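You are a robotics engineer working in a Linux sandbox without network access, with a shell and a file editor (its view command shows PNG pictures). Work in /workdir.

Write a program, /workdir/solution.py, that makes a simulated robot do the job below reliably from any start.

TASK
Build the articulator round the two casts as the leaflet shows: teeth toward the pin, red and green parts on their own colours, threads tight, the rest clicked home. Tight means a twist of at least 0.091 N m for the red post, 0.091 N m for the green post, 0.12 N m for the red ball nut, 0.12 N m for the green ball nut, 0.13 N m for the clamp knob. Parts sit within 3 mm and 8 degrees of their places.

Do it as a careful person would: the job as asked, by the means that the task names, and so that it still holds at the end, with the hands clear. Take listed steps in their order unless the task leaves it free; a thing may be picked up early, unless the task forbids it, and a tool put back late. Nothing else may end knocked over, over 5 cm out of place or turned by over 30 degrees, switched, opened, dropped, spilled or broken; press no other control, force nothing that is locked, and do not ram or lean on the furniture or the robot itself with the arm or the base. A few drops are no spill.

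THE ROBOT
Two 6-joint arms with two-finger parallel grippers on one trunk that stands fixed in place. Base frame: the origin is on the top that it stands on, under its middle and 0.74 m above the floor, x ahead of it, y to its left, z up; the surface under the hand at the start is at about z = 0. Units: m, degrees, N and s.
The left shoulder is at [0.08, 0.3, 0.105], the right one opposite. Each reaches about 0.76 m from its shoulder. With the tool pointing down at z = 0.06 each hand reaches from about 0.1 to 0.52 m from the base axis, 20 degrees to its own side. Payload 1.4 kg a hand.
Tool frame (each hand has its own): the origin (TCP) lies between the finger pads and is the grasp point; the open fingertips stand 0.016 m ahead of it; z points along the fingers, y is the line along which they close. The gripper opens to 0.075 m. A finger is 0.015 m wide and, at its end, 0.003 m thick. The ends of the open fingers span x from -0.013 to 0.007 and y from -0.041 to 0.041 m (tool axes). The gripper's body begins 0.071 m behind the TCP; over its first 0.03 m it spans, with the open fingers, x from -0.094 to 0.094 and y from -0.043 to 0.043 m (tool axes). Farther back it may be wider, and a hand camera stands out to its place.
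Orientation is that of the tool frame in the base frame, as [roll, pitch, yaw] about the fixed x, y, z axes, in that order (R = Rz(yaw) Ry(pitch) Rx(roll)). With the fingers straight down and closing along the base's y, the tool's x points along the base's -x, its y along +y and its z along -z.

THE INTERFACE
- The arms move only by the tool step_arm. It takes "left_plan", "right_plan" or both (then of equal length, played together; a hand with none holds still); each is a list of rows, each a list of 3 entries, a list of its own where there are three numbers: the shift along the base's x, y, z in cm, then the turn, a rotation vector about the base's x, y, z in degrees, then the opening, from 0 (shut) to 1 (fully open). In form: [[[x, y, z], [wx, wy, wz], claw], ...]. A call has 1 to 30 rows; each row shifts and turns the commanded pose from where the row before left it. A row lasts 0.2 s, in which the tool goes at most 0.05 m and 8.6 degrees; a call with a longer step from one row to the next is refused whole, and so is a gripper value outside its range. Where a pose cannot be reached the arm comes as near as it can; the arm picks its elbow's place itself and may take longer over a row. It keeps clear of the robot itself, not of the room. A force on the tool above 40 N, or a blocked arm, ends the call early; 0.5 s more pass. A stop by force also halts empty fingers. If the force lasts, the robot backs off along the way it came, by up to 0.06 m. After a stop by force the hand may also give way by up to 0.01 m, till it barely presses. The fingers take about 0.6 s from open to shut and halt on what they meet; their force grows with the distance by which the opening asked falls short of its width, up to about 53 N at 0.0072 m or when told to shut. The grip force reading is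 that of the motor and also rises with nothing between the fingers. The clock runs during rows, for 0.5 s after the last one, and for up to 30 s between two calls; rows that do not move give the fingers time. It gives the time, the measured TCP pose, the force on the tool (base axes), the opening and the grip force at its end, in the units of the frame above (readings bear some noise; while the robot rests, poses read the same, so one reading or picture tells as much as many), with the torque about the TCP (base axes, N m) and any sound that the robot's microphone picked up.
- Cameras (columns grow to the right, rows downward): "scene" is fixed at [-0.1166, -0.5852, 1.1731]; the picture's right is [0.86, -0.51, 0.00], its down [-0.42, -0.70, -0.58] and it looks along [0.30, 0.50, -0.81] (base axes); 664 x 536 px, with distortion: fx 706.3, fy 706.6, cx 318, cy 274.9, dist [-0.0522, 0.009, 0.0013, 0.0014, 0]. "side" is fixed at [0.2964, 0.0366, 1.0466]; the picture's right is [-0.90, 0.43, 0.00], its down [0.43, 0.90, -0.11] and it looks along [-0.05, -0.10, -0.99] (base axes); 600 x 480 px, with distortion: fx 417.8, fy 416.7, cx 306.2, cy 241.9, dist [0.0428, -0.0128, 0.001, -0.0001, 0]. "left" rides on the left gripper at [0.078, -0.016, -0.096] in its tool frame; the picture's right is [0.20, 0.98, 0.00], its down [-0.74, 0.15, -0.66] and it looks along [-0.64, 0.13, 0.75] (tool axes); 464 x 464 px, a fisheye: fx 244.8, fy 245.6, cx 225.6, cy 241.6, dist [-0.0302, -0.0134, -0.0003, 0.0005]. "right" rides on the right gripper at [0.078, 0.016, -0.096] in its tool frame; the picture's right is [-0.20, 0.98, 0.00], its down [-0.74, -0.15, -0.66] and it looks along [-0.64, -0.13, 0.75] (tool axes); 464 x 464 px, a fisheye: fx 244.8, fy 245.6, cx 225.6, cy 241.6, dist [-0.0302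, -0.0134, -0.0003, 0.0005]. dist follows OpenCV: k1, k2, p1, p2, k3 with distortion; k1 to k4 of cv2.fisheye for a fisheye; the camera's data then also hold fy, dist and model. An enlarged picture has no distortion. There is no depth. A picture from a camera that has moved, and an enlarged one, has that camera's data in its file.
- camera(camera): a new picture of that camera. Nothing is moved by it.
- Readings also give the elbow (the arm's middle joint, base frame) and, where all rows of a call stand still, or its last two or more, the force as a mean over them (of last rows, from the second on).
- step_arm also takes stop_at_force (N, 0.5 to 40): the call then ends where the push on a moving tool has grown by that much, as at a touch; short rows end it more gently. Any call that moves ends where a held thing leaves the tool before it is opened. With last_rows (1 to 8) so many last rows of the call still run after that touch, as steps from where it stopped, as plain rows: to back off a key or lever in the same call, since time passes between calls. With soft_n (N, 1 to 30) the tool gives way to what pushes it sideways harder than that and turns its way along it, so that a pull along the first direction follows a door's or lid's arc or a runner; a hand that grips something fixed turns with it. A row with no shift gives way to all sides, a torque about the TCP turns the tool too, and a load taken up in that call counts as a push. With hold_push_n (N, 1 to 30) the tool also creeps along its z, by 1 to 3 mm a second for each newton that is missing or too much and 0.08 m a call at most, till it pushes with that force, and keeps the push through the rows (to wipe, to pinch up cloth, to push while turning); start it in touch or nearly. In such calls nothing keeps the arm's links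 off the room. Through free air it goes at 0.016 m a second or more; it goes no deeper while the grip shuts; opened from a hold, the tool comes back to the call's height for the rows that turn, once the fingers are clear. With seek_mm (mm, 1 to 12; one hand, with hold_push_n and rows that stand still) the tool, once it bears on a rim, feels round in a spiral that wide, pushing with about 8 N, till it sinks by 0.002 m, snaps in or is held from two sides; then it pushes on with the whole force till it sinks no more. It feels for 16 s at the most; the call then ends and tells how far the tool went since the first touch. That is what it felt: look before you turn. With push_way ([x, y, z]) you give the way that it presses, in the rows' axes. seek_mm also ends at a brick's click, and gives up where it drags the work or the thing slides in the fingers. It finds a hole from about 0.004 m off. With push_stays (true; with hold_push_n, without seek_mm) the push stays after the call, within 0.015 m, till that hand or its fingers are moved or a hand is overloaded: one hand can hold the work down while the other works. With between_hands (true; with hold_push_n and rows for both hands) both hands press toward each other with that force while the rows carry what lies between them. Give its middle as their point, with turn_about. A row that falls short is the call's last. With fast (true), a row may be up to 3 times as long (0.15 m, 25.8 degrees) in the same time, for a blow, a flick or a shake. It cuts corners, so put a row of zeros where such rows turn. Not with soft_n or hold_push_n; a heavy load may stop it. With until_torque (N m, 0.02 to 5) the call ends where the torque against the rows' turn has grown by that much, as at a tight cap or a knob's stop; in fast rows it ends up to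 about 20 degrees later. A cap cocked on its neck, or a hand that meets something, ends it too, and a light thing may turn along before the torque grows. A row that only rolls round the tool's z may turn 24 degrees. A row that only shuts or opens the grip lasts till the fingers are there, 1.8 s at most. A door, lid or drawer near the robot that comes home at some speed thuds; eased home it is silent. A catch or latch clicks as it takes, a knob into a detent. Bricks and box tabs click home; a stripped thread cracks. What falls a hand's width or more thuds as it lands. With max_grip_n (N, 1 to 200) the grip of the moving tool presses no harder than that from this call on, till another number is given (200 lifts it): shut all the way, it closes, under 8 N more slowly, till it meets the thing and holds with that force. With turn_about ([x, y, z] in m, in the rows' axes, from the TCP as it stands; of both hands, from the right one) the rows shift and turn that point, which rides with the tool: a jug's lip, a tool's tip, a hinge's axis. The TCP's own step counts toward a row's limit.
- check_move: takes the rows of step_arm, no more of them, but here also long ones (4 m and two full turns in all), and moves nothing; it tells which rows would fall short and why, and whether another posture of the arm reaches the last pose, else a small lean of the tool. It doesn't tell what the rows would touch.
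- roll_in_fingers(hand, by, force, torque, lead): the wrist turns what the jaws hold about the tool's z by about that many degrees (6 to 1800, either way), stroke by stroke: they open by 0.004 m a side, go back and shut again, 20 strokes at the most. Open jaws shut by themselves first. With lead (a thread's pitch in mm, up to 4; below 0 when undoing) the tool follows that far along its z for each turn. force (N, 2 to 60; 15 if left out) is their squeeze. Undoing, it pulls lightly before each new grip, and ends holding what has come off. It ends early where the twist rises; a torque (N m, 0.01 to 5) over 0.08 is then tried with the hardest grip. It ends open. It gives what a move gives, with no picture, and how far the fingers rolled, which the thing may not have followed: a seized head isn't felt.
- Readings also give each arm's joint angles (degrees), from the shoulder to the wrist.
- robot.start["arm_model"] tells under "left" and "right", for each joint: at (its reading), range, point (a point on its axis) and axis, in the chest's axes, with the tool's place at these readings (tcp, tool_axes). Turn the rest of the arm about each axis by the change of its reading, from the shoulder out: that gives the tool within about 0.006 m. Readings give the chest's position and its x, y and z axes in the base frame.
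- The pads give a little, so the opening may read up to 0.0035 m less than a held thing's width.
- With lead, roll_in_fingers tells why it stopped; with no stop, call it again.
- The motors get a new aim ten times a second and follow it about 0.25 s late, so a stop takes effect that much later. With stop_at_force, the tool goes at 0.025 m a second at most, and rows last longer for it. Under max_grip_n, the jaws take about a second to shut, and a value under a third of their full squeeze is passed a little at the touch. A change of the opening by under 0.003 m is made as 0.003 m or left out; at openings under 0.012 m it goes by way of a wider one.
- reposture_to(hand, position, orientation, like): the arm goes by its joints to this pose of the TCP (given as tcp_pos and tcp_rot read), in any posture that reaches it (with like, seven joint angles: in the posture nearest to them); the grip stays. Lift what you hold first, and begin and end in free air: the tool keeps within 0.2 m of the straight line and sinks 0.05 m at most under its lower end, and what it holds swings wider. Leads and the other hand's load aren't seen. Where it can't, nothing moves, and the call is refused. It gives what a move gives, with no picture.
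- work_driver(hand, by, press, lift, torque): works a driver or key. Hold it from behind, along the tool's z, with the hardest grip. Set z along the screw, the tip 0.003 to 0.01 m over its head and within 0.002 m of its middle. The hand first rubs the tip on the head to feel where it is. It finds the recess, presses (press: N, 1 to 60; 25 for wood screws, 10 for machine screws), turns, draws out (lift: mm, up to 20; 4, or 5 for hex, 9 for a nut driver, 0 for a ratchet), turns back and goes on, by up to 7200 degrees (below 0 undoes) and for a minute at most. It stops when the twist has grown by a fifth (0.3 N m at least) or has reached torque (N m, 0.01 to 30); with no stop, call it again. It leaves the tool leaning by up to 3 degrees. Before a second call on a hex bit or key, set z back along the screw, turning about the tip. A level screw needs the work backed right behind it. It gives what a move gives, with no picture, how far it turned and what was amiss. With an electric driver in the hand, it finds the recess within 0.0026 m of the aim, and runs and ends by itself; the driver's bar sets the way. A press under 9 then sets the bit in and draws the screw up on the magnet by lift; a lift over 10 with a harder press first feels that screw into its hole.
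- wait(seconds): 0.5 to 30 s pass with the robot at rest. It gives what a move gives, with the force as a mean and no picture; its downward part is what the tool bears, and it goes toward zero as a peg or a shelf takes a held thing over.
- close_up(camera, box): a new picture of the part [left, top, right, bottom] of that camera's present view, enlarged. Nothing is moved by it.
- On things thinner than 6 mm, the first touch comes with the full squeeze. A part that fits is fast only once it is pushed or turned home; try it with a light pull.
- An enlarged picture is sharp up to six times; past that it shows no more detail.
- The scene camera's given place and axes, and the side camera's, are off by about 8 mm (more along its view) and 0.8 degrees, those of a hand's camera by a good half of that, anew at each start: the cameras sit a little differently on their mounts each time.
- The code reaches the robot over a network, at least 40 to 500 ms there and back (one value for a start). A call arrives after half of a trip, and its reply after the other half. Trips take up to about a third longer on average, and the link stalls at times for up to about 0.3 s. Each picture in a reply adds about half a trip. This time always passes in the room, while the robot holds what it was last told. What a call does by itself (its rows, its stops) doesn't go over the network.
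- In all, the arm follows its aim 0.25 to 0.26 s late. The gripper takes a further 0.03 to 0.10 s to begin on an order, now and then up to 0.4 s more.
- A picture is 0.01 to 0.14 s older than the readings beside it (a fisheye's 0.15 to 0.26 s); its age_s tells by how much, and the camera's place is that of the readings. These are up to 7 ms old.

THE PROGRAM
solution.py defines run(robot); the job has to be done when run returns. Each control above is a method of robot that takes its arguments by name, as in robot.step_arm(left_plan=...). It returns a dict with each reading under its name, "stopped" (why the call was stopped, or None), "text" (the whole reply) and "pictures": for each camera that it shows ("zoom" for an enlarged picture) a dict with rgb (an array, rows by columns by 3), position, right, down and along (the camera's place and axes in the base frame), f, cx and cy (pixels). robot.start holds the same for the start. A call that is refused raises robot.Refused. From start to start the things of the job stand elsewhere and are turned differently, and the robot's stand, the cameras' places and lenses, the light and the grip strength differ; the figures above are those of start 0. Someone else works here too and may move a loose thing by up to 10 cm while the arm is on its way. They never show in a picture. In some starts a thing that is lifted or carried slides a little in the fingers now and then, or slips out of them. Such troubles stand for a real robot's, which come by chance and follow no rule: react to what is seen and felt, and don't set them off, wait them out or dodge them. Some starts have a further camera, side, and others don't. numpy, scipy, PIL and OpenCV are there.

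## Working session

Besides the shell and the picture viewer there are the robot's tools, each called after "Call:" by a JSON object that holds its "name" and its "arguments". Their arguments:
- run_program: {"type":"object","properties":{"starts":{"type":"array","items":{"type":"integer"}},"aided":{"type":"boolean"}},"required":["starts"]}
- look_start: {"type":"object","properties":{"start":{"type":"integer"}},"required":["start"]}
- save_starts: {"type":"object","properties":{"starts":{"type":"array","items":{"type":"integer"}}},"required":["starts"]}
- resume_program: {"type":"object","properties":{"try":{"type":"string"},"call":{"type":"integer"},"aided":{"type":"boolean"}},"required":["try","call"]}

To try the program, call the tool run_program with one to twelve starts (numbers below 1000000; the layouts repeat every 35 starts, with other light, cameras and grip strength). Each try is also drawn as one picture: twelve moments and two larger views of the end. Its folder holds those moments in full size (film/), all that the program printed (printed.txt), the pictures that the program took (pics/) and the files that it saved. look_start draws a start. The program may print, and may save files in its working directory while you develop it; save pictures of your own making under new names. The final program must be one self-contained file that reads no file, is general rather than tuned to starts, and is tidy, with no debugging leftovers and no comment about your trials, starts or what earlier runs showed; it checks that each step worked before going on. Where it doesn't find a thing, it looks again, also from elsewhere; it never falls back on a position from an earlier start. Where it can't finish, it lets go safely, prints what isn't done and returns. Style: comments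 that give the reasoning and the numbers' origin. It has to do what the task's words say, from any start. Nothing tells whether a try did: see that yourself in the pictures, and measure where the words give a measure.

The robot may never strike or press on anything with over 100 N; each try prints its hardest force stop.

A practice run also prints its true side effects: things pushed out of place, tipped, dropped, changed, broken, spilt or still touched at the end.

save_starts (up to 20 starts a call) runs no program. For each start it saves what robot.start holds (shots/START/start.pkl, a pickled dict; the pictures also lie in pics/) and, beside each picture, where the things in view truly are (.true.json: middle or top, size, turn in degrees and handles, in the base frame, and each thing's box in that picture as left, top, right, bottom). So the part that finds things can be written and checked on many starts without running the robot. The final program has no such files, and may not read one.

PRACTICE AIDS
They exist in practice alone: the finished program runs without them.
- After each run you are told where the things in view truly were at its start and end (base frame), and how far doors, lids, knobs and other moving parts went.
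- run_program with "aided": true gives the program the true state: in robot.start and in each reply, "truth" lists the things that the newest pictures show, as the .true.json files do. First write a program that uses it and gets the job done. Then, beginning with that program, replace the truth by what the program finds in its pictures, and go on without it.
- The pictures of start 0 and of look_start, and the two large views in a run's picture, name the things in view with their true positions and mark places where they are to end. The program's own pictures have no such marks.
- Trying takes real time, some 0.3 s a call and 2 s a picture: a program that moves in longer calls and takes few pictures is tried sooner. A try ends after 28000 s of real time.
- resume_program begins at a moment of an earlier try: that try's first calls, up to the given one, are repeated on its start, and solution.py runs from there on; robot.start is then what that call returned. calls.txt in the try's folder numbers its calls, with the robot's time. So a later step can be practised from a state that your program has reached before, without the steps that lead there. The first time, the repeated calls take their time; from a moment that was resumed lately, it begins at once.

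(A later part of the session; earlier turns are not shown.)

```bash
cd /workdir; cat src/40_view.py src/44_camera.py
```

```text
# ======================================================================================
# Pictures, and fitting shapes to them by their edges.
# ======================================================================================

def ramp(value, low, high):
    return np.clip((value - low) / (high - low), 0, 1)


def sample(image, u, v):
    """Bilinear samples of an image at two equally shaped 2-D arrays of pixel places."""
    return cv2.remap(image, u.astype(np.float32), v.astype(np.float32), cv2.INTER_LINEAR,
                     borderMode=cv2.BORDER_REPLICATE)


def neutral_colour(rgb):
    """The colour that this camera gives to grey: the bench fills most of a whole picture."""
    pixels = rgb.reshape(-1, 3)[::7].astype(float)
    pixels = pixels[pixels.mean(1) > np.percentile(pixels.mean(1), 55)]
    return np.median(pixels / pixels.mean(1, keepdims=True), 0)


def in_sight(eye, points, spheres):
    """Which points have none of the spheres between them and the eye."""
    sights, centres = points - eye, spheres[:, :3] - eye
    along = unit(sights) @ centres.T
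    return ~(((centres ** 2).sum(1) - along ** 2 < spheres[:, 3] ** 2) & (along > 0)
             & (along < np.linalg.norm(sights, axis=1)[:, None])).any(1)


class View:
    """A picture without distortion. It is of use till its camera is next moved."""

    def __init__(self, rgb, focal, centre, camera, neutral, blur=0.7):
        self.focal, self.centre, self.camera = focal, np.asarray(centre, float), camera
        self.size = np.array(rgb.shape[1::-1])
        self.image = cv2.GaussianBlur(rgb.astype(np.float32), (0, 0), blur) / np.float32(neutral)
        self.maps, self.valid, self.blockers = {}, None, np.zeros((0, 4))

    @property
    def T(self):
        return self.camera.T

    def project(self, points):
        local = apply(inv(self.T), points)
        return self.centre + self.focal * local[..., :2] / np.maximum(local[..., 2:], 1e-3)

    def rays(self, pixels):
        """Directions through pixels, scaled to unit depth."""
        flat = (np.asarray(pixels) - self.centre) / self.focal
        return np.concatenate([flat, np.ones_like(flat[..., :1])], -1) @ self.T[:3, :3].T

    def on_level(self, pixels, z):
        rays, eye = self.rays(pixels), self.T[:3, 3]
        return eye + rays * ((z - eye[2]) / np.minimum(rays[..., 2:], -1e-6))

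    def shows(self, pixels, border=3):
        return ((pixels >= border) & (pixels < self.size - 1 - border)).all(-1)

    def unblocked(self, points):
        return in_sight(self.T[:3, 3], points, self.blockers)

    def likeness(self, colour):
        """How well each pixel suits a colour class, from 0 to 1."""
        if "hsv" not in self.maps:
            hue, saturation, value = cv2.split(cv2.cvtColor(self.image, cv2.COLOR_RGB2HSV))
            # Grain gives dark pixels a false colour, so their saturation counts for less.
            self.maps["hsv"] = hue, saturation * value / (value + 10), value
        if colour not in self.maps:
            hue, saturation, value = self.maps["hsv"]
            if colour in PAINTS:
                middle, width, least = PAINTS[colour]
                off = np.abs((hue - middle + 180) % 360 - 180)
                like = ramp(off, 1.5 * width, 0.8 * width) * ramp(saturation, 0.7 * least, 1.3 * least)
            elif colour == BLACK:                       # it may shine nearly as bright as the bench
                like = ramp(saturation, 0.34, 0.18) * ramp(value / np.percentile(value[::4, ::4], 80), 1.0, 0.65)
            elif colour in (WHITE, STEEL):              # the thin shadow beside a part is much darker
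                like = ramp(saturation, 0.34, 0.18) * ramp(value / (cv2.blur(value, (31, 31)) + 1), 0.33, 0.55)
            else:
                like = np.ones_like(hue)
            self.maps[colour] = like.astype(np.float32)
        return self.maps[colour]

    def shade(self):
        """Brightness against that of the bench nearby."""
        if "shade" not in self.maps:
            self.likeness(ANY)
            _, saturation, value = self.maps["hsv"]
            coarse, grey = value[::8, ::8], saturation[::8, ::8] < 0.15
            level = np.median(coarse[grey]) if grey.any() else 128.0
            local = ndimage.median_filter(np.where(grey & (coarse > 0.45 * level), coarse, level), 15)
            self.maps["shade"] = value / (cv2.resize(local.astype(np.float32), value.shape[::-1]) + 1)
        return self.maps["shade"]

    def face_likeness(self, colour):
        """As likeness(), but stricter on black and white: it is for the middle of a face."""
        if colour == BLACK:
            return self.likeness(colour) * ramp(self.shade(), 0.9, 0.7)
        if colour == WHITE:
            return self.likeness(colour) * ramp(self.shade(), 0.6, 0.95)
        return self.likeness(colour)

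    def plain_edges(self):
        """The pixels of edges that have no paint beside them."""
        if "plain" not in self.maps:
            grey = cv2.GaussianBlur(self.image.mean(2), (0, 0), 1.0)
            slope = cv2.magnitude(cv2.Sobel(grey, -1, 1, 0), cv2.Sobel(grey, -1, 0, 1)) / 4 / (grey + 30)
            self.maps["plain"] = ramp(slope, 0.04, 0.08) * cv2.erode(self.likeness(STEEL) + self.likeness(BLACK),
                                                                     np.ones((5, 5))).clip(0, 1)
        return self.maps["plain"]

    def steps(self, colour, lone, shrink):
        """For a coarse search: 16 maps, one for each direction, of how well a place suits an edge that
        has the colour in that direction and, if lone, not in the other. They are shrunk by a factor."""
        def shrunk(image):
            return cv2.resize(image, None, fx=1 / shrink, fy=1 / shrink, interpolation=cv2.INTER_AREA)
        if ("slopes", shrink) not in self.maps:
            image = shrunk(self.image)
            du, dv = (cv2.Sobel(image, -1, 1 - k, k) / 4 / (image.mean(2, keepdims=True) + 30) for k in (0, 1))
            uu, uv, vv = (du * du).sum(2), (du * dv).sum(2), (dv * dv).sum(2)
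            squares = [c * c * uu + 2 * c * s * uv + s * s * vv for c, s in circle(1, 16)[:8].tolist()]
            self.maps["slopes", shrink] = [square / (square + 0.09 ** 2) * ramp(square / (uu + vv + 1e-9), 0.6, 0.9)
                                           for square in squares]
        if (colour, lone, shrink) not in self.maps:
            like, maps = shrunk(self.likeness(colour)), []
            for k, (c, s) in enumerate(circle(1.6, 16)):
                ahead, behind = (cv2.warpAffine(like, np.array([[1, 0, -g * c], [0, 1, -g * s]]), like.shape[::-1])
                                 for g in (1, -1))
                suits = self.maps["slopes", shrink][k % 8] * (0.15 + 0.85 * ahead)
                if lone and colour in PAINTS:
                    suits *= 1 - 0.7 * behind
                maps.append(cv2.GaussianBlur(cv2.dilate(suits, np.ones((3, 3))), (3, 3), 0.8))
            self.maps[colour, lone, shrink] = (np.array(maps) * 255).astype(np.uint8)
        return self.maps[colour, lone, shrink]


def first_hit(bodies, eye, rays):
    """Depth, colour class and body number of what each ray meets first."""
    depth = np.full(len(rays), np.inf)
    colour, number = np.full(len(rays), NONE), np.full(len(rays), -1)
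    directions = unit(rays)
    for n, body in enumerate(bodies):
        T, shape = body.T, body.shape
        middle = apply(T, shape.middle) - eye
        near = np.flatnonzero(middle @ middle - (directions @ middle) ** 2 < shape.radius ** 2)
        if len(near):
            t, piece = shape.cast((eye - T[:3, 3]) @ T[:3, :3], rays[near] @ T[:3, :3])
            nearer = t < depth[near]
            which = near[nearer]
            depth[which], colour[which], number[which] = t[nearer], shape.colours[piece[nearer]], n
    return depth, colour, number


class Edges:
    """Samples, a few pixels apart, of the edges of one body that a view should show."""

    BESIDE = 2.5                                        # px: past the blur of an edge

    def __init__(self, view, body, bodies, spacing=5.0, everywhere=False, blocked=True):
        self.view, self.body = view, body
        T, camera = body.T, view.T
        eye = camera[:3, 3]
        points, tangents = body.shape.outline((eye - T[:3, 3]) @ T[:3, :3])
        world = apply(T, points)
        pixels = view.project(world)
        along = view.project(world + tangents @ T[:3, :3].T * EDGE_STEP * MM) - pixels
        length = np.linalg.norm(along, axis=1)
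        depth = (world - eye) @ camera[:3, 2]
        self.scale = view.focal / max(depth.mean(), 0.05)           # pixels to the metre
        keep = np.diff(np.floor(np.cumsum(np.minimum(length, spacing)) / spacing), prepend=0) > 0
        keep = np.flatnonzero(keep & (view.shows(pixels) | everywhere) & (depth > 0.02))
        met = first_hit(bodies, eye, view.rays(pixels[keep]))[0]
        keep = keep[(met > depth[keep] - 0.7 * MM) & (view.unblocked(world[keep]) if blocked else True)]
        self.points, self.pixels = points[keep], pixels[keep]
        self.normals = unit(along[keep][:, ::-1] * (1, -1))
        beside = np.r_[self.pixels - self.BESIDE * self.normals, self.pixels + self.BESIDE * self.normals]
        met, colour, number = (a.reshape(2, -1) for a in first_hit(bodies, eye, view.rays(beside)))
        self.colours = colour
        # Where only the shading changes, the light may well hide the edge.
        jump, own = np.diff(np.minimum(met, 9), axis=0)[0], 1.0 * (number == bodies.index(body))
        self.plain = (colour[0] != colour[1]) | (np.abs(jump) > 6 * MM)
        self.outward = np.where(own[0] != own[1], own[0] - own[1], np.sign(jump) * (np.abs(jump) > 3 * MM))
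        self.due = np.where(self.plain, 1.0, 0.25).astype(np.float32)

    def slide(self, shifts, shrink):
        """How well the edges suit the picture when moved by each of the shifts (in shrunk pixels)."""
        painted = np.isin(self.colours, list(PAINTS)) * 2 + (self.colours > ANY)
        side = (painted[1] >= painted[0]).astype(int)
        colours, lone = np.maximum(self.colours[side, np.arange(len(side))], ANY), self.colours[0] != self.colours[1]
        toward = self.normals * (2 * side - 1)[:, None]
        direction = np.round(np.arctan2(toward[:, 1], toward[:, 0]) * 8 / math.pi).astype(int) % 16
        places = np.round((self.pixels + 0.5) / shrink - 0.5).astype(int)
        total = np.zeros(len(shifts), np.float32)
        for colour, alone in set(zip(colours.tolist(), lone.tolist())):
            rows, maps = (colours == colour) & (lone == alone), self.view.steps(colour, alone, shrink)
            u, v = ((places[rows, k, None] + shifts[:, k]).clip(0, maps.shape[2 - k] - 1) for k in (0, 1))
            total += self.due[rows] @ maps[direction[rows, None], v, u]
        return total / (255 * max(self.due.sum(), 1))

    def measure(self, reach):
        """Keeps the three best steps in the picture along each normal, within reach pixels."""
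        view, count = self.view, len(self.points)
        if not count:
            self.offsets = self.quality = np.zeros((0, 3))
            return
        steps = np.arange(-reach - 2, reach + 3)
        u, v = (self.pixels[:, k, None] + self.normals[:, k, None] * steps for k in (0, 1))
        du, dv = -1.5 * self.normals[:, 1:], 1.5 * self.normals[:, :1]
        before, profile, after = (sample(view.image, u + k * du, v + k * dv) for k in (-1, 0, 1))
        sideways = np.linalg.norm(after - before, axis=2)[:, 1:-1] * 2 / 3
        profile = (before + profile + after) / 3
        slope = np.linalg.norm(profile[:, 2:] - profile[:, :-2], axis=2)
        contrast = slope / (profile[:, 1:-1].mean(2) + 30)
        quality = contrast ** 2 / (contrast ** 2 + 0.09 ** 2)       # grain alone gives about 0.03
        quality *= ramp(sideways / (slope + 1e-6), 1.0, 0.45)
        u, v = u[:, 1:-1], v[:, 1:-1]
        for side, sign in ((0, -1), (1, 1)):
            du, dv = (sign * self.BESIDE * self.normals[:, k, None] for k in (0, 1))
            own, other = self.colours[side], self.colours[1 - side]
            for colour in set(own.tolist()) - {NONE, ANY}:
                rows = own == colour
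                # Seen at a glancing angle, as near an outline, paint shines grey; so look farther in too.
                near, *far = (sample(view.likeness(colour), (u + k * du)[rows], (v + k * dv)[rows])
                              for k in (1, 3, max(3, 2 * MM * self.scale / self.BESIDE)))
                quality[rows] *= 0.15 + 0.85 * np.maximum(near, 0.7 * np.maximum(*far))
                rows &= other == NONE
                if colour in PAINTS and rows.any():                 # an outline has that paint on one side only
                    quality[rows] *= 1 - 0.7 * sample(view.likeness(colour), (u - du)[rows], (v - dv)[rows])
        left, here, right = slope[:, :-2], slope[:, 1:-1], slope[:, 2:]
        quality = quality[:, 1:-1] * ((here >= left) & (here > right))
        offsets = steps[2:-2] + 0.5 * (right - left) / np.maximum(2 * here - left - right, 1e-6)
        best = np.argsort(-quality * np.exp(-0.5 * (steps[2:-2] / reach) ** 2), 1)[:, :3]
        self.quality = np.take_along_axis(quality, best, 1)
        self.offsets = np.take_along_axis(offsets, best, 1).clip(-reach - 1, reach + 1)

    def misses(self, tolerance):
        """For the present poses: world points, their misses in pixels, and how far to trust these."""
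        world = apply(self.body.T, self.points)
        moved = ((self.view.project(world) - self.pixels) * self.normals).sum(1)
        misses = self.offsets - moved[:, None]
        trust = self.quality / (1 + (misses / tolerance) ** 2) ** 2
        best = trust.argmax(1)[:, None]
        return world, np.take_along_axis(misses, best, 1)[:, 0], np.take_along_axis(trust, best, 1)[:, 0]

    def support(self, tolerance=2.0):
        """How much of the edges that must show was found, and how much there is of them."""
        return self.due @ self.misses(tolerance)[2], self.due.sum()

    def equations(self, tolerance):
        """Normal equations for a twist of the body against the camera."""
        world, miss, trust = self.misses(tolerance)
        camera = self.view.T
        local = apply(inv(camera), world)
        scale = self.view.focal / local[:, 2]
        across = (self.normals * local[:, :2]).sum(1) / local[:, 2]
        gradient = (np.c_[self.normals, -across] * scale[:, None]) @ camera[:3, :3].T
        # Blur and the shapes' own errors make a body seem some 0.3 mm fatter or longer than it is, which
        # must not be taken for its being nearer. These two unknowns are eliminated again at the end.
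        spokes = world - world.mean(0)
        swelling = np.c_[self.outward * scale, (gradient * spokes).sum(1) / (spokes.std(0).max() + MM)] * 0.3 * MM
        rows = np.c_[gradient, np.cross(world, gradient), swelling]
        # Rounded corners and the shapes' own errors are alike all along an edge, so a sample counts as
        # good to a pixel or 0.25 mm at best, and no body for more than 60 samples.
        weight = trust * np.where(self.plain, 1, 0.6)
        weight /= max(1, weight.sum() / 60) * np.maximum(max(1, 0.5 * tolerance), 0.25 * MM * scale) ** 2
        matrix, pull = (rows.T * weight) @ rows, (rows.T * weight) @ miss
        through = matrix[:6, 6:] @ np.linalg.inv(matrix[6:, 6:] + np.eye(2))
        return matrix[:6, :6] - through @ matrix[6:, :6], pull[:6] - through @ pull[6:]


def square_of(reach, step=1):
    line = np.arange(-(reach // step), reach // step + 1) * step
    return np.stack(np.meshgrid(line, line), -1).reshape(-1, 2)


def catch(belief, view, group, bodies):
    """Evidence of where in the picture a group of bodies is, from sliding their edges as far as the
    first of them is in doubt."""
    body, camera = group[0], view.T
    middle = apply(body.T, body.shape.middle)
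    local = apply(inv(camera), middle)
    local[2] = max(local[2], 0.05)
    gradient = np.c_[np.eye(2), -local[:2] / local[2]] @ camera[:3, :3].T * view.focal / local[2]
    doubt = gradient @ belief.doubt(body, view.camera, middle)[:3, :3] @ gradient.T + np.eye(2)
    reach = 3.5 * math.sqrt(np.linalg.eigvalsh(doubt)[1])
    sets = [Edges(view, member, bodies, 8.0) for member in group] if reach > 9 else []
    count = sum(len(edges.points) for edges in sets)
    if count < 8:
        return []
    shrink = int(np.clip(round(0.6 * MM * view.focal / local[2]), 2, 4))
    shifts = square_of(min(int(reach / shrink), 70))
    far = ((shifts @ np.linalg.inv(doubt)) * shifts).sum(1) * shrink ** 2
    shifts, far = shifts[far < 16], far[far < 16]
    scores = sum(edges.slide(shifts, shrink) * len(edges.points) for edges in sets) / count
    shift = shifts[np.argmax(scores - 0.004 * far)] * shrink
    rows = np.c_[gradient, np.cross(middle, gradient)] @ (belief.twists(body) - belief.twists(view.camera))
    return [(rows, np.eye(2) / shrink ** 2, shift / shrink ** 2)]


def fit(belief, view, group, others=(), reach=10, slide=True, rounds=1):
    """Proposes the belief that lays the edges of a group of bodies on those in a view; others only
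    hide them. Returns for each how much of its edges was found, and how much of them should show."""
    bodies = list(group) + [body for body in others if body not in group]
    belief.propose(catch(belief, view, group, bodies) if slide else [])
    for reach in [reach] * rounds + [6] * (reach > 9) + [4, 3]:
        sets = [Edges(view, body, bodies, 5.0 if reach < 8 else 7.0) for body in group]
        for edges in sets:
            edges.measure(reach)
        for tolerance in np.array([0.8, 0.55, 0.4, 0.4]) * reach:
            belief.propose([(belief.twists(edges.body) - belief.twists(view.camera), *edges.equations(tolerance))
                            for edges in sets if len(edges.points)])
    return np.array([edges.support() for edges in sets])


def picture_pose(picture):
    u, _, v = np.linalg.svd(np.c_[picture["right"], picture["down"], picture["along"]])
    return pose(picture["position"], u @ v)


class Camera(Node):
    """Takes enlarged pictures, which have no distortion, of given places."""

    def __init__(self, robot, belief, name, wrist=None):
        picture = robot.start["pictures"][name]
        T = picture_pose(picture)
        super().__init__(T if wrist is None else inv(forward(name, wrist.reading)) @ T, wrist)
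        self.robot, self.name, self.lens = robot, name, picture
        # The task puts a fixed camera 8 mm and 0.8 degrees off, and a hand's by a good half of that.
        belief.add(self, np.repeat([8 * MM, 0.8 * DEG], 3) * (1.0 if wrist is None else 0.6))
        self.size = np.array(picture["rgb"].shape[1::-1])
        self.neutral = neutral_colour(picture["rgb"])

    def pixels(self, flat):
        """Where the whole picture shows the directions (x, y, 1), to a pixel or two."""
        lens, radius = self.lens, np.maximum(np.linalg.norm(flat, axis=-1, keepdims=True), 1e-9)
        bent = np.arctan(radius) if lens.get("model") == "fisheye" else radius
        k1, k2 = lens.get("dist", (0, 0))[:2]
        return (lens["cx"], lens["cy"]) + lens["f"] * flat / radius * bent * (1 + k1 * bent ** 2 + k2 * bent ** 4)

    def sees(self, points, border=8):
        local = apply(inv(self.T), points)
        pixels = self.pixels(local[..., :2] / np.maximum(local[..., 2:], 1e-3))
        return (local[..., 2] > 0.02) & ((pixels > border) & (pixels < self.size - border)).all(-1)

    def look(self, points, margin=0.0):
        """An enlarged picture of those of the points that are in view, or None."""
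        points = np.reshape(points, (-1, 3))
        local = apply(inv(self.T), points[self.sees(points, 0)])
        if not len(local):
            return None
        flat, room = local[:, :2] / local[:, 2:], margin / local[:, 2:]
        low, high = (flat - room).min(0), (flat + room).max(0)
        half = self.size * max(((high - low) / self.size).max(), 1 / (6 * self.lens["f"])) / 2
        # The picture is the rectangle round the box's straightened corners, so the box is the one
        # that fits inside the corners of the rectangle that is wanted.
        corners = self.pixels((low + high) / 2 + half * np.array([[[-1, -1], [1, -1]], [[-1, 1], [1, 1]]]))
        box = np.r_[np.maximum([corners[:, 0, 0].max(), corners[0, :, 1].max()], 0),
                    np.minimum([corners[:, 1, 0].min(), corners[1, :, 1].min()], self.size - 1)].round()
        if (box[2:] - box[:2]).min() < 12:
            return None
        picture = self.robot.close_up(camera=self.name, box=box.astype(int).tolist())["pictures"]["zoom"]
        return View(picture["rgb"], picture["f"], (picture["cx"], picture["cy"]), self, self.neutral)
```

```bash
cd /workdir; cat src/50_arm.py src/60_find.py
```

```text
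# ======================================================================================
# Moving an arm. Joint angles are true ones, as believed, unless they are called readings.
# ======================================================================================

FULL_OPENING = 0.075
# Fitted to the logged aims, readings and forces of many moves: the stiffness of the joints (N m per
# radian), how far a sliding joint trails its aim (give or take 0.2 degrees), and how much farther
# joints 2 to 4 do for each N m that they bear.
STIFFNESS = np.array([80, 80, 80, 10, 10, 10])
LAG = np.array([0.53, 0.38, 0.5, 0.72, 0.88, 0.82]) * DEG
LAG_UNDER_LOAD = np.array([0.125, 0.125, 0.45]) * DEG
CLOSE_ENOUGH = np.array([0.06, 0.1, 0.1, 0.07, 0.08, 0.2]) * DEG       # about the readings' noise


def read_pose(reply, side):
    return pose(reply[side + "_tcp_pos"], Rotation.from_euler("xyz", reply[side + "_tcp_rot"], degrees=True).as_matrix())


def joint_line(*stations, step=2 * DEG):
    return np.vstack([stations[0]] + [np.linspace(a, b, 2 + int(np.abs(b - a).max() / step))[1:]
                                      for a, b in zip(stations, stations[1:])])


class Arm:
    def __init__(self, robot, belief, side):
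        self.robot, self.belief, self.side = robot, belief, side
        self.aim = read_pose(robot.start, side)         # the commanded pose, which the rows count from
        self.wrist = Wrist(side, inverse(side, self.aim))
        belief.add(self.wrist, Wrist.SPREAD)
        self.camera = Camera(robot, belief, side, self.wrist)
        self.fingers = [Body(finger(way), np.eye(4), self.wrist) for way in (-1, 1)]
        self.opening, self.load, self.held_width, self.clicks = FULL_OPENING, None, 0.0, 0
        self.extra_lags = np.zeros((2, 6))              # learned, for joints that turn backward and forward
        # Turned to its own side and drawn up, it is out of the other's way and of the fixed cameras'.
        self.parking = np.array([95 if side == "left" else -95, -25, 94, 80, 0, 0]) * DEG
        self.note(robot.start)

    def note(self, reply):
        self.reply, self.width = reply, reply[self.side + "_gripper_width"]
        self.force, self.torque = (np.array(reply[self.side + name]) for name in ("_wrist_force", "_torque"))
        self.clicks += "click" in reply.get("text", "")
        self.belief.move_arm(self.wrist, inverse(self.side, read_pose(reply, self.side)))
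        for body, way in zip(self.fingers, (-1, 1)):
            body.value = pose(Y * way * self.width / 2)

    def spheres(self, q):
        """Its bulk in a posture, without the thin blades of the fingers."""
        fingers = finger_spheres(self.width)
        hand = np.vstack([fingers[fingers[:, 3] > 0.012], hand_spheres(self.side)])
        return np.vstack([placed(forward(self.side, q), hand), link_spheres(self.side, q)])

    def ends(self, q):
        """The fingers and what they carry, in one posture or a stack of them."""
        spheres = finger_spheres(max(self.width, self.opening))
        if self.load is not None:
            spheres = np.vstack([spheres, placed(self.load.value, self.load.shape.spheres)])
        return placed(forward(self.side, q), spheres)

    def reading_for(self, q):
        return q - self.wrist.error(q - self.wrist.error(q))

    def room(self, q):
        """As joint_room(), for the readings that go with these angles."""
        return joint_room(q - self.wrist.value[:6])

    def send(self, aims, **options):
        """Plays one row for each of the joint aims. Tells whether all of them were carried out."""
        rows, longest = [], 3 if options.get("fast") else 1
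        for q in aims:
            T = forward(self.side, np.clip(q, JOINT_LOW, JOINT_HIGH))
            step = difference(T, self.aim)
            count = 1 + int(max(np.linalg.norm(step[:3]) / 0.048, np.linalg.norm(step[3:]) / (8.4 * DEG)) / longest)
            rows += [[(step[:3] * 100 / count).tolist(), (step[3:] / DEG / count).tolist(),
                      self.opening / FULL_OPENING]] * count
            self.aim = T
        for first in range(0, len(rows), 30):
            self.note(self.robot.step_arm(**{self.side + "_plan": rows[first:first + 30]}, **options))
            if self.reply["stopped"] or "out of reach" in self.reply["text"]:
                self.regain_aim()
                return False
        return True

    def regain_aim(self):
        """After a call that ended early the commanded pose is known only if the reply tells of it."""
        reply, self.aim = self.reply, read_pose(self.reply, self.side)
        if "now the measured one" not in reply["text"]:
            try:
                self.note(self.robot.reposture_to(hand=self.side, position=reply[self.side + "_tcp_pos"],
                                                  orientation=reply[self.side + "_tcp_rot"],
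                                                  like=reply[self.side + "_joint angles"]))
            except self.robot.Refused:
                pass

    def lead(self):
        return inverse(self.side, self.aim) - self.wrist.reading

    def lag(self, way, q=None):
        """How far the aim must be ahead for the joints to slide in the ways given by signs."""
        lag = LAG + np.where(way > 0, self.extra_lags[1], self.extra_lags[0])
        lag[1:4] += LAG_UNDER_LOAD * np.abs(weight_torques(self.wrist.reading if q is None else q))
        return way * lag

    def resting_lead(self):
        """The lead that is farthest from making any joint slide."""
        return (self.lag(np.ones(6)) + self.lag(-np.ones(6))) / 2

    def learn_lags(self, turned):
        """Friction differs with the start, the posture and the load. In free air a joint that has just
        turned shows its lag, and one that has not shows how large that is at least."""
        for row, way in enumerate((-1, 1)):
            excess = way * (self.lead() - self.lag(np.full(6, way)))
            self.extra_lags[row] += np.where(turned * way > 0.2 * DEG, 0.6 * excess, np.maximum(excess, 0))
        self.extra_lags = self.extra_lags.clip(-1.2 * LAG, 1.5 * LAG)

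    def follow(self, path, speed=0.045, push=None, **options):
        """Moves along a dense joint path, speed metres a row at most and gently at both ends. With push,
        a point and a force, the hand is in touch with something."""
        readings = np.array([self.wrist.reading] + [self.reading_for(q) for q in path[1:]])
        poses = forward(self.side, readings)
        steps = np.array([difference(b, a) for a, b in zip(poses, poses[1:])])
        # The longest turn of a row, 8.6 degrees, counts as much as its longest shift, 0.05 m.
        lengths = np.maximum(np.linalg.norm(steps[:, :3], axis=1), np.linalg.norm(steps[:, 3:], axis=1) / 3.1) + 1e-9
        gone = np.cumsum(lengths) - lengths / 2
        rows = np.r_[0, np.cumsum(lengths / np.minimum(speed, 0.004 + 0.7 * np.minimum(gone, lengths.sum() - gone)))]
        times = np.linspace(0, rows[-1], 2 + int(rows[-1]))
        readings = np.stack([np.interp(times, rows, column) for column in readings.T], 1)
        aims, way, run = [], np.zeros(6), np.zeros(6)
        for before, after in zip(readings, readings[1:]):
            way = np.where(np.abs(after - before) > 0.02 * DEG, np.sign(after - before), way)
            run = np.maximum(run * way, 0) * way + after - before
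            aims.append(after + self.lag(way, after) + (self.bias_for(*push, after + self.wrist.error(after)) if push else 0))
        done = self.send(aims + aims[-1:], **options)
        if done and not push:
            self.learn_lags(run + self.wrist.reading - readings[-1])
        return done

    def line_to(self, T):
        """The joint path that takes the tool straight to T, leaning it only where it must."""
        start = self.wrist.T
        step = difference(T, start)
        count = 2 + int(max(np.linalg.norm(step[:3]) / (3 * MM), np.linalg.norm(step[3:]) / (2 * DEG)))
        poses = np.array([nudged(start, step * share) for share in np.linspace(0, 1, count)])
        path = inverse(self.side, poses)
        if self.room(path[1:]).min() < 0:
            path = np.where(self.room(path)[:, None] < 0, inverse_leaning(self.side, poses), path)
        if np.isnan(path).any():
            raise Setback("the arm does not reach")
        return path

    def point_jacobian(self, point, q=None):
        q = self.wrist.q if q is None else q
        matrix = jacobian(self.side, q)
        matrix[:3] += np.cross(matrix[3:].T, point - forward(self.side, q)[:3, 3]).T
        return matrix

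    def fine_turns(self, point, shift, turn):
        """The turns of four joints that shift a point of the hand and turn it about the vertical. Joint 2
        makes the last way down; the others are the wrist's, which run smoothly, unless it leans far."""
        matrix, options = self.point_jacobian(point)[[0, 1, 2, 5]], []
        for joints, price in (([1, 3, 4, 5], 1), ([1, 2, 4, 5], 3), ([0, 1, 3, 5], 3), ([0, 1, 2, 5], 5)):
            solver = np.linalg.pinv(matrix[:, joints])
            turns = np.zeros(6)
            turns[joints] = solver @ np.r_[shift, turn]
            options.append((price * np.linalg.norm(solver[:, :3]), turns))
        return min(options, key=lambda option: option[0])[1]

    def bias_for(self, point, force, q=None):
        """How far the aim must lie beyond the joints for a point of the hand to exert a force."""
        return self.point_jacobian(point, q)[:3].T @ force / STIFFNESS

    def creep(self, turns):
        """Turns joints by small angles, watching the readings; the others are left at rest."""
        goal, way = self.wrist.reading + turns, np.sign(turns)
        for _ in range(4):
            before = self.wrist.reading
            way *= (goal - before) * way > CLOSE_ENOUGH
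            if not way.any():
                break
            self.send([np.where(way, goal + self.lag(way), before + self.resting_lead())] * 2)
            self.learn_lags(self.wrist.reading - before)
        self.relax()

    def sink(self, angle, bias=0.0):
        """Lowers the hand by joint 2 alone, so that friction holds the others where they were set."""
        second = np.eye(6)[1]
        start = self.wrist.reading + np.where(second, self.lag(second * np.sign(angle)), self.resting_lead())
        aims = [start + second * angle * share for share in np.linspace(0, 1, 3 + int(abs(angle) / (0.5 * DEG)))[1:]]
        return self.send(aims + [aims[-1] + bias / 2, aims[-1] + bias])

    def relax(self):
        self.send([self.wrist.reading + self.resting_lead()])

    def ease_off(self):
        """Takes a push away gently, so that the hand does not spring."""
        rest = self.resting_lead()
        self.send([self.wrist.reading + rest + (self.lead() - rest) * share for share in (0.7, 0.4, 0.1, -0.1)])
        self.relax()

    def set_grip(self, opening, **options):
        self.opening = float(opening)
        return self.send([inverse(self.side, self.aim)], **options)


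# ======================================================================================
# Finding parts. A picture is redrawn as if the camera looked straight down, so that a part looks
# much the same wherever it lies, and the edges of each way that it can lie are slid over it.
# ======================================================================================

PLAN_SCALE = 0.7 * MM                                   # per pixel on the bench


def from_above(view, centre, half):
    """The square round a point of the bench, as the same eye would see it looking straight down."""
    eye, size = view.T[:3, 3], round(2 * half / PLAN_SCALE)
    camera = Node(inv(view.T) @ pose(eye, TOOL_DOWN), view.camera)
    focal = eye[2] / PLAN_SCALE
    middle = size / 2 - ((centre - eye) @ TOOL_DOWN)[:2] / PLAN_SCALE
    grid = np.stack(np.meshgrid(np.arange(size), np.arange(size)), -1)
    ground = eye + np.dstack([(grid - middle) / focal, np.ones((size, size))]) @ TOOL_DOWN * eye[2]
    source = view.project(ground.reshape(-1, 3)).reshape(size, size, 2)
    above = View(sample(view.image, source[..., 0], source[..., 1]), focal, middle, camera, 1.0, blur=0.4)
    coarse = ground[::6, ::6]
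    seen = view.unblocked(coarse.reshape(-1, 3)).reshape(coarse.shape[:2]) & (coarse[..., 0] > BENCH_EDGE)
    above.valid = view.shows(source) & (cv2.resize(seen.astype(np.uint8), (size, size)) > 0)
    return above


def silhouette(project, bodies, shape, margin):
    """The pixels of a picture of that shape which bodies cover, grown by a margin."""
    mask = np.zeros(shape, np.uint8)
    for body in bodies:
        T = body.T
        for corners in body.shape.corners:
            cv2.fillConvexPoly(mask, cv2.convexHull(project(apply(T, corners)).round().astype(np.int32)), 1)
    return cv2.dilate(mask, np.ones((2 * margin + 1, 2 * margin + 1))) > 0


def colour_match(view, body, others):
    """How well the faces of a body, away from their edges, have the colours that they should."""
    corners = view.project(apply(body.T, body.shape.hull))
    low, high = corners.min(0).clip(0, view.size - 9), corners.max(0).clip(9, view.size)
    step = max(1.5, math.sqrt(np.prod(high - low)) / 24)
    u, v = np.meshgrid(np.arange(low[0], high[0], step), np.arange(low[1], high[1], step))
    _, colours, numbers = first_hit([body, *others], view.T[:3, 3], view.rays(np.c_[u.ravel(), v.ravel()]))
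    colours = np.where(numbers == 0, colours, NONE).reshape(u.shape)
    total = weight = 0.0
    for colour in set(colours.ravel().tolist()) - {NONE, ANY}:
        inside = ndimage.binary_erosion(colours == colour)
        if inside.sum() > 3:                            # small faces count for more than their area
            total += math.sqrt(inside.sum()) * sample(view.face_likeness(colour), u, v)[inside].mean()
            weight += math.sqrt(inside.sum())
    return total / weight if weight else 0.0


def suggestions(above, part, rests, free):
    """Poses of a part that suit a picture from above, the best first. Its middle is sought only where
    the free pixels hold enough of its colour, or of edges if it is as grey as the bench."""
    shape, found = part.shape, []
    shrink = 2 if shape.radius < 0.055 else 4
    content = above.plain_edges() if part.colour in (WHITE, STEEL) else above.face_likeness(part.colour)
    size = round(min(1.5 * shape.radius, 0.035) / PLAN_SCALE) | 1
    likely = (cv2.blur(content * free, (size, size)) > 0.07) & above.valid
    places = np.argwhere(likely[::shrink, ::shrink])[:, ::-1]
    for up in rests if len(places) else ():
        upright = abs(up[2]) > 0.999
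        turn = 2 * math.pi / (part.spins if upright else 1)
        # Its rim turns by no more than the edge maps forgive, which is two of their pixels either way.
        count = 1 if upright and part.spins == ROUND else round(turn * shape.radius / (4.5 * shrink * PLAN_SCALE))
        # Over a window this wide, parallax moves its top against its foot by no more than that either.
        window = min(0.25, 6 * shrink * PLAN_SCALE * above.T[2, 3] / np.ptp(shape.hull @ up))
        windows = (places - places.min(0)) * shrink * PLAN_SCALE // window
        for number in np.unique(windows, axis=0):
            here = places[(windows == number).all(1)]
            middle = (here.min(0) + here.max(0)) // 2
            for T in part.resting(up, np.arange(count) * turn / count):
                mark = apply(T, shape.middle_of(part.colour))
                body = Body(shape, shifted(T, above.on_level(middle * shrink, mark[2]) - mark))
                scores = Edges(above, body, [body], 3.0 * shrink, everywhere=True).slide(here - middle, shrink)
                for _ in range(2):
                    best = here[scores.argmax()]
                    found.append((scores.max(), shifted(T, above.on_level(best * shrink, mark[2]) - mark)))
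                    scores[np.abs(here - best).max(1) * shrink * PLAN_SCALE < 0.015] = 0
    found.sort(key=lambda item: -item[0])
    kept = []                                           # no more than three tries at one place
    for score, T in found:
        middle = apply(T, shape.middle)
        if score > max(0.3, 0.6 * found[0][0]) and sum(np.linalg.norm(middle - other) < 0.015 for other in kept) < 3:
            kept.append(middle)
            yield T


def lies_flat(T):
    return np.abs(T[2, :3]).max() > 0.99


def free_spread(T, place, height):
    """Standard deviations for a part that rests on something. One that leans may lean more or less."""
    return [place, place, height] + [(0.5 if lies_flat(T) else 9) * DEG] * 2 + [8 * DEG]


def lowest_of(part, T):
    return apply(T, part.shape.hull)[:, 2].min()


def slid_to(view, part, T, level):
    """The pose that looks the same in a view, but rests on a surface at that level."""
    sight = view.T[:3, 3] - apply(T, part.shape.middle)
    return shifted(T, sight / sight[2] * (level - lowest_of(part, T)))


def trial(view, part, T, others):
    """Fits a part by itself, from a pose. Returns a score from 0 to 1, and the pose."""
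    belief, body = Belief(), Body(part.shape, T)
    belief.add(body, free_spread(T, 2 * MM, 4 * MM))
    (found, count), = fit(belief, view, [body], others, reach=8, slide=False)
    if found < 0.25 * count:
        return 0.0, T
    whole = Edges(view, body, [body], everywhere=True, blocked=False).due.sum()
    score = found / (0.6 * count + 0.4 * whole + 4) * colour_match(view, body, others)
    return score, slid_to(view, part, body.T, lowest_of(part, T))
```

```bash
cd /workdir; cat src/62_room.py src/64_bench.py
```

```text
# ======================================================================================
# What else is on the bench. Nothing is known of it but that it is not bare bench: wherever a camera
# sees bare bench, the line of sight is empty, and the rest of the room counts as taken.
# ======================================================================================

BENCH_EDGE = -0.05                                      # the bench begins just behind the arms' plates
TALLEST = 0.16                                          # of the other tools on it, by the scene pictures


def wide_parts(mask, area):
    """The faces of things are smooth too, but they are small and their edges cut them off."""
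    mask = cv2.morphologyEx(mask, cv2.MORPH_OPEN, np.ones((3, 3)))
    _, labels, stats, _ = cv2.connectedComponentsWithStats(mask, connectivity=4)
    return mask * (stats[labels, cv2.CC_STAT_AREA] > area)


class Room:
    CELL, LEVEL, TOP = 4 * MM, 8 * MM, 0.4
    LOW, HIGH = np.array([-0.2, -0.95]), np.array([0.9, 0.95])

    def __init__(self):
        self.shape = tuple(((self.HIGH - self.LOW) / self.CELL).round().astype(int))
        self.grid = (np.dstack(np.indices(self.shape)) + 0.5) * self.CELL + self.LOW
        self.levels = np.arange(0, self.TOP, self.LEVEL)
        self.glimpses, self.heights, self.taken, self.field = [], np.zeros(self.shape), np.zeros(self.shape, bool), None

    def cells(self, points):
        return (points[..., :2] - self.LOW) / self.CELL - 0.5

    def glimpse(self, camera, rgb, blockers):
        """Keeps the smooth grey pixels of a whole picture, till the cameras are calibrated."""
        image = cv2.GaussianBlur(rgb.astype(np.float32) / np.float32(camera.neutral), (0, 0), 1.0)
        grey = image.mean(2)
        slope = cv2.magnitude(cv2.Sobel(image, -1, 1, 0), cv2.Sobel(image, -1, 0, 1)).max(2) / 8 / (grey + 25)
        bare = (slope < 0.02) & (np.ptp(image, axis=2) < 0.16 * (grey + 15)) & (grey > 0.2 * np.percentile(grey, 80))
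        reading = camera.parent and camera.parent.reading
        self.glimpses.append((camera, reading, bare.astype(np.uint8), blockers))

    def bare_ground(self, glimpse, bodies):
        """The eye of a glimpse, the cells in its view, and those where it saw bench or a known body."""
        camera, reading, bare, blockers = glimpse
        T = camera.T if reading is None else forward(camera.name, reading + camera.parent.error(reading)) @ camera.value
        eye = T[:3, 3]
        local = apply(inv(T), at_height(self.grid.reshape(-1, 2), 0)).reshape(*self.shape, 3)
        pixels = camera.pixels(local[..., :2] / np.maximum(local[..., 2:], 1e-3)).astype(np.float32)

        def shadow(points):
            return self.cells(eye + (points - eye) * eye[2] / np.maximum(eye[2] - points[:, 2:], 0.02))[:, ::-1]
        shown = (local[..., 2] > 0.3 * np.linalg.norm(local, axis=2)) & ((pixels > 0) & (pixels < camera.size)).all(2)
        shown = shown.astype(np.uint8)
        for sphere in blockers[blockers[:, 2] + blockers[:, 3] < eye[2]]:
            rim = sphere[:3] + at_height(circle(sphere[3], 8), 0) @ swing(Z, unit(sphere[:3] - eye)).T
            cv2.fillConvexPoly(shown, cv2.convexHull(shadow(rim).round().astype(np.int32)), 0)
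        seen = shown & (cv2.remap(bare, pixels, None, cv2.INTER_NEAREST) | silhouette(shadow, bodies, self.shape, 2))
        return eye, shown, wide_parts(seen, 0.02 / self.CELL ** 2)

    def carve(self, bodies):
        """Works out how high things may stand in each cell."""
        grounds = [self.bare_ground(glimpse, bodies) for glimpse in self.glimpses]
        shown, seen = (sum(ground[k].astype(float) for ground in grounds) for k in (1, 2))
        # The blank parts of a leaflet look like bench too, but in another place from each eye.
        x, y = np.moveaxis(self.grid, -1, 0)
        floor = wide_parts(np.uint8(seen >= np.maximum((0.3 + 0.22 * ramp(x, 0.36, 0.42)) * shown, 1)), 0.1 / self.CELL ** 2)
        votes = np.zeros((len(self.levels),) + self.shape, np.uint8)
        for eye, _, bare in grounds:
            for level, z in enumerate(self.levels[self.levels < 0.85 * eye[2]]):
                scale = 1 - z / eye[2]
                shrinking = np.c_[scale * np.eye(2), (1 - scale) * self.cells(eye)[::-1]]
                votes[level] += cv2.warpAffine(bare & floor, shrinking, self.shape[::-1], flags=cv2.INTER_NEAREST)
        empty = votes >= 2
        heights = np.where(empty.any(0), self.levels[empty.argmax(0)], self.TOP)
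        # No line of sight passes over the leaflets at the back, behind whose foot no bench shows for
        # 0.12 m. They lean away by 30 degrees or so, and are far wider than any gap in that foot.
        hidden = np.array([floor[row - 1] & ~floor[row:row + 30].any(0) for row in range(len(x))]) & (x > 0.37)
        foot = ndimage.grey_opening(np.where(hidden.any(0), x[hidden.argmax(0), 0], 0.6), 20)
        heights = np.where(x > foot - 0.01, np.maximum(2.2 * (x - foot), 0), np.minimum(heights, TALLEST))
        # Slivers are the shadows of known parts, and the robot's own stand has a shape of its own.
        self.taken = cv2.morphologyEx(np.uint8(heights > 0), cv2.MORPH_OPEN, np.ones((3, 3))) > 0
        stand = (x < 0) | (np.hypot(x, y) < 0.09) | (x < 0.125) & (np.abs(np.abs(y) - 0.3) < 0.125)
        self.heights = np.where(x < 0.125, np.minimum(heights, 0.03), heights) * (self.taken & ~stand)
        self.forget(bodies)

    def outline(self, bodies, margin):
        return silhouette(lambda points: self.cells(points)[:, ::-1], bodies, self.shape, margin)

    def forget(self, parts):
        """Takes known parts and their shadows off the map, and works out the distances from the rest."""
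        known = self.outline(parts, 1) & (self.heights < 0.07) | self.outline(parts, 3) & (self.heights < 0.02)
        self.heights[known], self.taken[known] = 0, False
        flat = np.array([cv2.distanceTransform((self.heights <= z).astype(np.uint8), cv2.DIST_L2, 5) for z in self.levels])
        squares = (np.minimum(flat, 25) * self.CELL) ** 2
        for level in range(len(flat) - 1, 0, -1):
            for drop in range(2, min(level, 12) + 1):
                np.minimum(squares[level], squares[level - drop] + ((drop - 1) * self.LEVEL) ** 2, out=squares[level])
            np.minimum(squares[level], squares[level - 1], out=squares[level])
        self.field = np.sqrt(squares).astype(np.float16)

    def distance(self, points):
        if self.field is None:
            return points[..., 2]
        cells = self.cells(points).round().astype(int).clip(0, np.subtract(self.shape, 1))
        level = (points[..., 2] / self.LEVEL).round().astype(int).clip(0, len(self.field) - 1)
        return np.minimum(points[..., 2], self.field[level, cells[..., 0], cells[..., 1]])


# ======================================================================================
# The bench: all that is known of the parts, kept up to date by looking.
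# ======================================================================================

LIKELY, SURE = 0.33, 0.5                                # true parts score 0.5 to 0.85, look-alikes under 0.4
FOUND = 0.36                                            # the share of its edges that shows a part to be there
TILE = 0.12                                             # half the side of a square that one picture covers
TILES = [np.array([x, y, 0]) for x in (0.045, 0.215, 0.385, 0.53) for y in np.linspace(-0.595, 0.595, 8)]
CAP = 0.02                                              # clearances beyond this are of no interest


def square_around(half):
    return at_height(square_of(1)[[0, 2, 6, 8]] * half, 0)


class Bench:
    def __init__(self, robot):
        self.robot, self.belief, self.room = robot, Belief(), Room()
        self.arms = [Arm(robot, self.belief, side) for side in SIDES]
        self.fixed = [Camera(robot, self.belief, name) for name in robot.start["pictures"] if name not in SIDES]
        self.parts = kit()
        self.frame, self.rack = self.parts[0], Part("rack", rack(), WOOD, (0, 0, 0))
        # Big parts are sought first, since they calibrate the camera and carry or hide small ones.
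        self.things = sorted(self.parts + [self.rack], key=lambda part: (part.small, -part.shape.radius))

    def located(self, but=()):
        return [part for part in self.things if part.score >= LIKELY and part not in but]

    def missing(self):
        return [part for part in self.things if part.score < SURE and not part.home]

    def bodies(self, but=()):
        return self.located(but) + [body for arm in self.arms for body in arm.fingers]

    def assembly(self, but=()):
        return [part for part in self.parts if part.home and part not in but]

    def blockers(self, camera):
        """The spheres of the robot that may stand in a camera's way. Fingers have shapes of their own."""
        return np.vstack([STAND_SPHERES, PLATE_SPHERES] + [
            placed(arm.wrist.T, PALM_SPHERES) if camera is arm.camera else arm.spheres(arm.wrist.q) for arm in self.arms])

    def look(self, camera, points, margin=0.0):
        view = camera.look(points, margin)
        if view is not None:
            view.blockers = self.blockers(camera)
        return view

    def glimpse(self, camera):
        rgb = self.robot.camera(camera=camera.name)["pictures"][camera.name]["rgb"]
        self.room.glimpse(camera, rgb, np.vstack([self.blockers(camera)] + [
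            placed(arm.wrist.T, finger_spheres(arm.width)) for arm in self.arms]))

    def observe(self, view, group, least=FOUND, **options):
        """Fits a group of bodies to a view, and believes the result if enough of their edges is found.
        Returns the share found, or None where too little of them is in view to tell."""
        found, count = fit(self.belief, view, group, self.bodies(), **options).sum(0)
        share = found / max(count, 1) * (self.belief.surprise() < 5)
        if count >= 14 and share >= least:
            self.belief.accept()
        else:
            self.belief.reject()
        return share if count >= 14 else None

    def admit(self, view, part, T, score):
        """Takes a pose for a part that was found in a view, and forgets any other."""
        for twin in self.located([part]):
            if twin.name == part.name and np.linalg.norm(twin.T[:3, 3] - T[:3, 3]) < 0.02:
                return
        part.parent, part.value, part.score = None, T, score
        self.belief.add(part, free_spread(T, 0.1, 2 * MM if part.small else 0.5 * MM))
        self.observe(view, [part], least=0.1, reach=5, slide=False)

    def recheck(self, view):
        """Fits the parts that a view should show, and doubts the loose ones that it does not."""
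        shown = [part for part in self.located() if part.parent in (None, self.frame) and
                 view.shows(view.project(apply(part.T, part.shape.hull))).mean() > (0.9 if part.small else 0.5)]
        # All together they place the camera more surely than any one of them does.
        sure = [part for part in shown if part.score >= SURE or part.home]
        if sure and (self.observe(view, sure, least=0.5, rounds=2) or 1) < 0.5 and len(sure) > 2:
            self.doubt_camera(view.camera)
            self.observe(view, sure, least=0.5, rounds=2)
        for part in shown:
            if not part.home:
                self.belief.loosen(part, [1.5 * MM, 1.5 * MM, 0, 0, 0, 1 * DEG])
                share = self.observe(view, [part])
                if share is not None:
                    part.score += 0.4 * (share * colour_match(view, part, self.bodies([part])) - part.score)

    def doubt_camera(self, camera):
        """For when pictures disagree with what was believed: a wrong fit may have misled the filter."""
        if camera.parent is None:
            self.belief.loosen(camera, np.repeat([4 * MM, 0.4 * DEG], 3))
        else:
            self.belief.loosen(camera.parent, 0.5 * Wrist.SPREAD)

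    def search(self, view, centre, parts, thorough=False):
        """Looks for parts in the square round a point of the bench."""
        above = from_above(view, centre, TILE)
        for part in parts:
            grey = part.colour in (WHITE, STEEL)
            alike = [other for other in self.located([part]) if other.score >= SURE and not thorough
                     and (grey or part.colour in other.shape.colours)]
            free = above.valid & ~silhouette(above.project, alike, above.valid.shape, 3)
            poses = suggestions(above, part, part.rests if thorough else part.rests[:part.usual], free)
            for T in itertools.islice(poses, 10 if thorough else 5):
                T = self.lifted_clear(view, part, T)
                score, T = trial(view, part, T, self.bodies([part]))
                if score > max(part.score + 0.03, LIKELY):
                    self.admit(view, part, T, score)
                if part.score > 0.62:
                    break

    def lifted_clear(self, view, part, T):
        """A small part that seems to lie within a big one really lies on it, nearer to the eye."""
        middle = apply(T, part.shape.middle)
        slant = (view.T[:3, 3] - middle) / (view.T[2, 3] - middle[2])
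        carriers = [other for other in self.located([part]) if not other.small]
        for rise in (0.016, 0.013, 0.010, 0.008) if part.small else ():
            level = self.level_under(middle + slant * rise, carriers, rise + 0.003)
            if abs(level - rise) < 1.4 * MM:
                return slid_to(view, part, T, level)
        return T

    @staticmethod
    def level_under(point, bodies, height):
        """The height of the first surface that lies under a point, from that height down."""
        return max(0.0, height - first_hit(bodies, np.r_[point[:2], height], -Z[None])[0][0])

    def allow_for_nudge(self, part):
        """Whatever stands loose may have been pushed a little since it was last seen."""
        self.belief.loosen(part, [3 * MM, 3 * MM, 0, 0, 0, 2 * DEG])

    def rest_on_support(self, part):
        """A part that seems to end just above or below a surface rests on it."""
        corners = apply(part.T, part.shape.hull)
        lowest = corners[corners[:, 2].argmin()]
        gap = self.level_under(lowest, self.located([part]), lowest[2] + 4 * MM) - lowest[2]
        if abs(gap) < 3.5 * MM:
            self.belief.state(part, lowest, Z, gap, 0.5 * MM)

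    def touching(self, part, shift, reach):
        """The loose parts that come within reach of a part when they are shifted, the nearest first."""
        gaps = [(part.shape.distance(apply(inv(part.T) @ shifted(other.T, shift), other.shape.spheres[:, :3])).min(), other)
                for other in self.located([part]) if other.parent is None and other.grips is not None
                and (reach or other.small and not part.small)]
        return [other for gap, other in sorted(gaps, key=lambda item: item[0]) if gap < reach]

    def settle(self, part, height=0.0):
        """Takes a part to sit on the articulator, at that height over its seat."""
        part.parent, part.value = self.frame, shifted(part.seat, Z * height)
        play = 0.7 * MM if part.loose else 0.2 * MM
        self.belief.add(part, [play, play, 0.3 * MM + abs(height) / 3, 0.2 * DEG, 0.2 * DEG, play / 0.04])

    def start_afresh(self):
        """Pictures from one place err alike, so they must not add up to a false certainty."""
        self.belief.loosen(self.frame, [1 * MM, 1 * MM, 0, 0, 0, 0.7 * DEG])
        for part in self.assembly([self.frame]):
            self.settle(part)

    def clearance(self, spheres, but=()):
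        """The least distance from each list of spheres to the bench and all on it, up to CAP."""
        flat = spheres.reshape(-1, 4)
        points, radii = flat[:, :3], flat[:, 3]
        gaps = np.minimum(self.room.distance(points) - radii, CAP)
        for body in self.located(but):
            T, shape = body.T, body.shape
            near = np.flatnonzero(((points - apply(T, shape.middle)) ** 2).sum(1) < (shape.radius + radii + CAP) ** 2)
            local = apply(inv(T), points[near])
            outside = np.linalg.norm(np.maximum(np.maximum(shape.low - local, local - shape.high), 0), axis=1)
            close = outside < radii[near] + CAP
            near = near[close]
            if len(near):
                gaps[near] = np.minimum(gaps[near], np.maximum(shape.distance(local[close]), outside[close] - 1e-9) - radii[near])
        return gaps.reshape(spheres.shape[:-1]).min(-1)

    def arm_clearance(self, arm, q, robot, but=()):
        """The same for the hand and links of an arm in a stack of postures, and from the robot's spheres."""
        hand, links = placed(forward(arm.side, q), hand_spheres(arm.side)), link_spheres(arm.side, q)
        outer = np.concatenate([hand, links[:, 4:]], 1)
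        own = (np.linalg.norm(hand[:, :, None, :3] - links[:, None, 2:10, :3], axis=3)
               - hand[:, :, None, 3] - links[:, None, 2:10, 3]).min((1, 2))
        return np.min([self.clearance(outer, but), own, gap_between(outer, robot)], 0)

    def other(self, arm):
        return self.arms[arm is self.arms[0]]

    def robot_besides(self, arm, q):
        """The spheres of the stand, and of the other arm in a posture."""
        return np.vstack([STAND_SPHERES, PLATE_SPHERES, self.other(arm).spheres(q)])

    def moving_clearance(self, arm, q):
        """As arm_clearance(), with the fingers and what they carry, and the other arm where it is."""
        other = self.other(arm)
        robot = np.vstack([self.robot_besides(arm, other.wrist.q), other.ends(other.wrist.q)])
        ends = arm.ends(q)
        return np.min([self.arm_clearance(arm, q, robot, [arm.load]), self.clearance(ends, [arm.load]),
                       gap_between(ends, robot)], 0)
```

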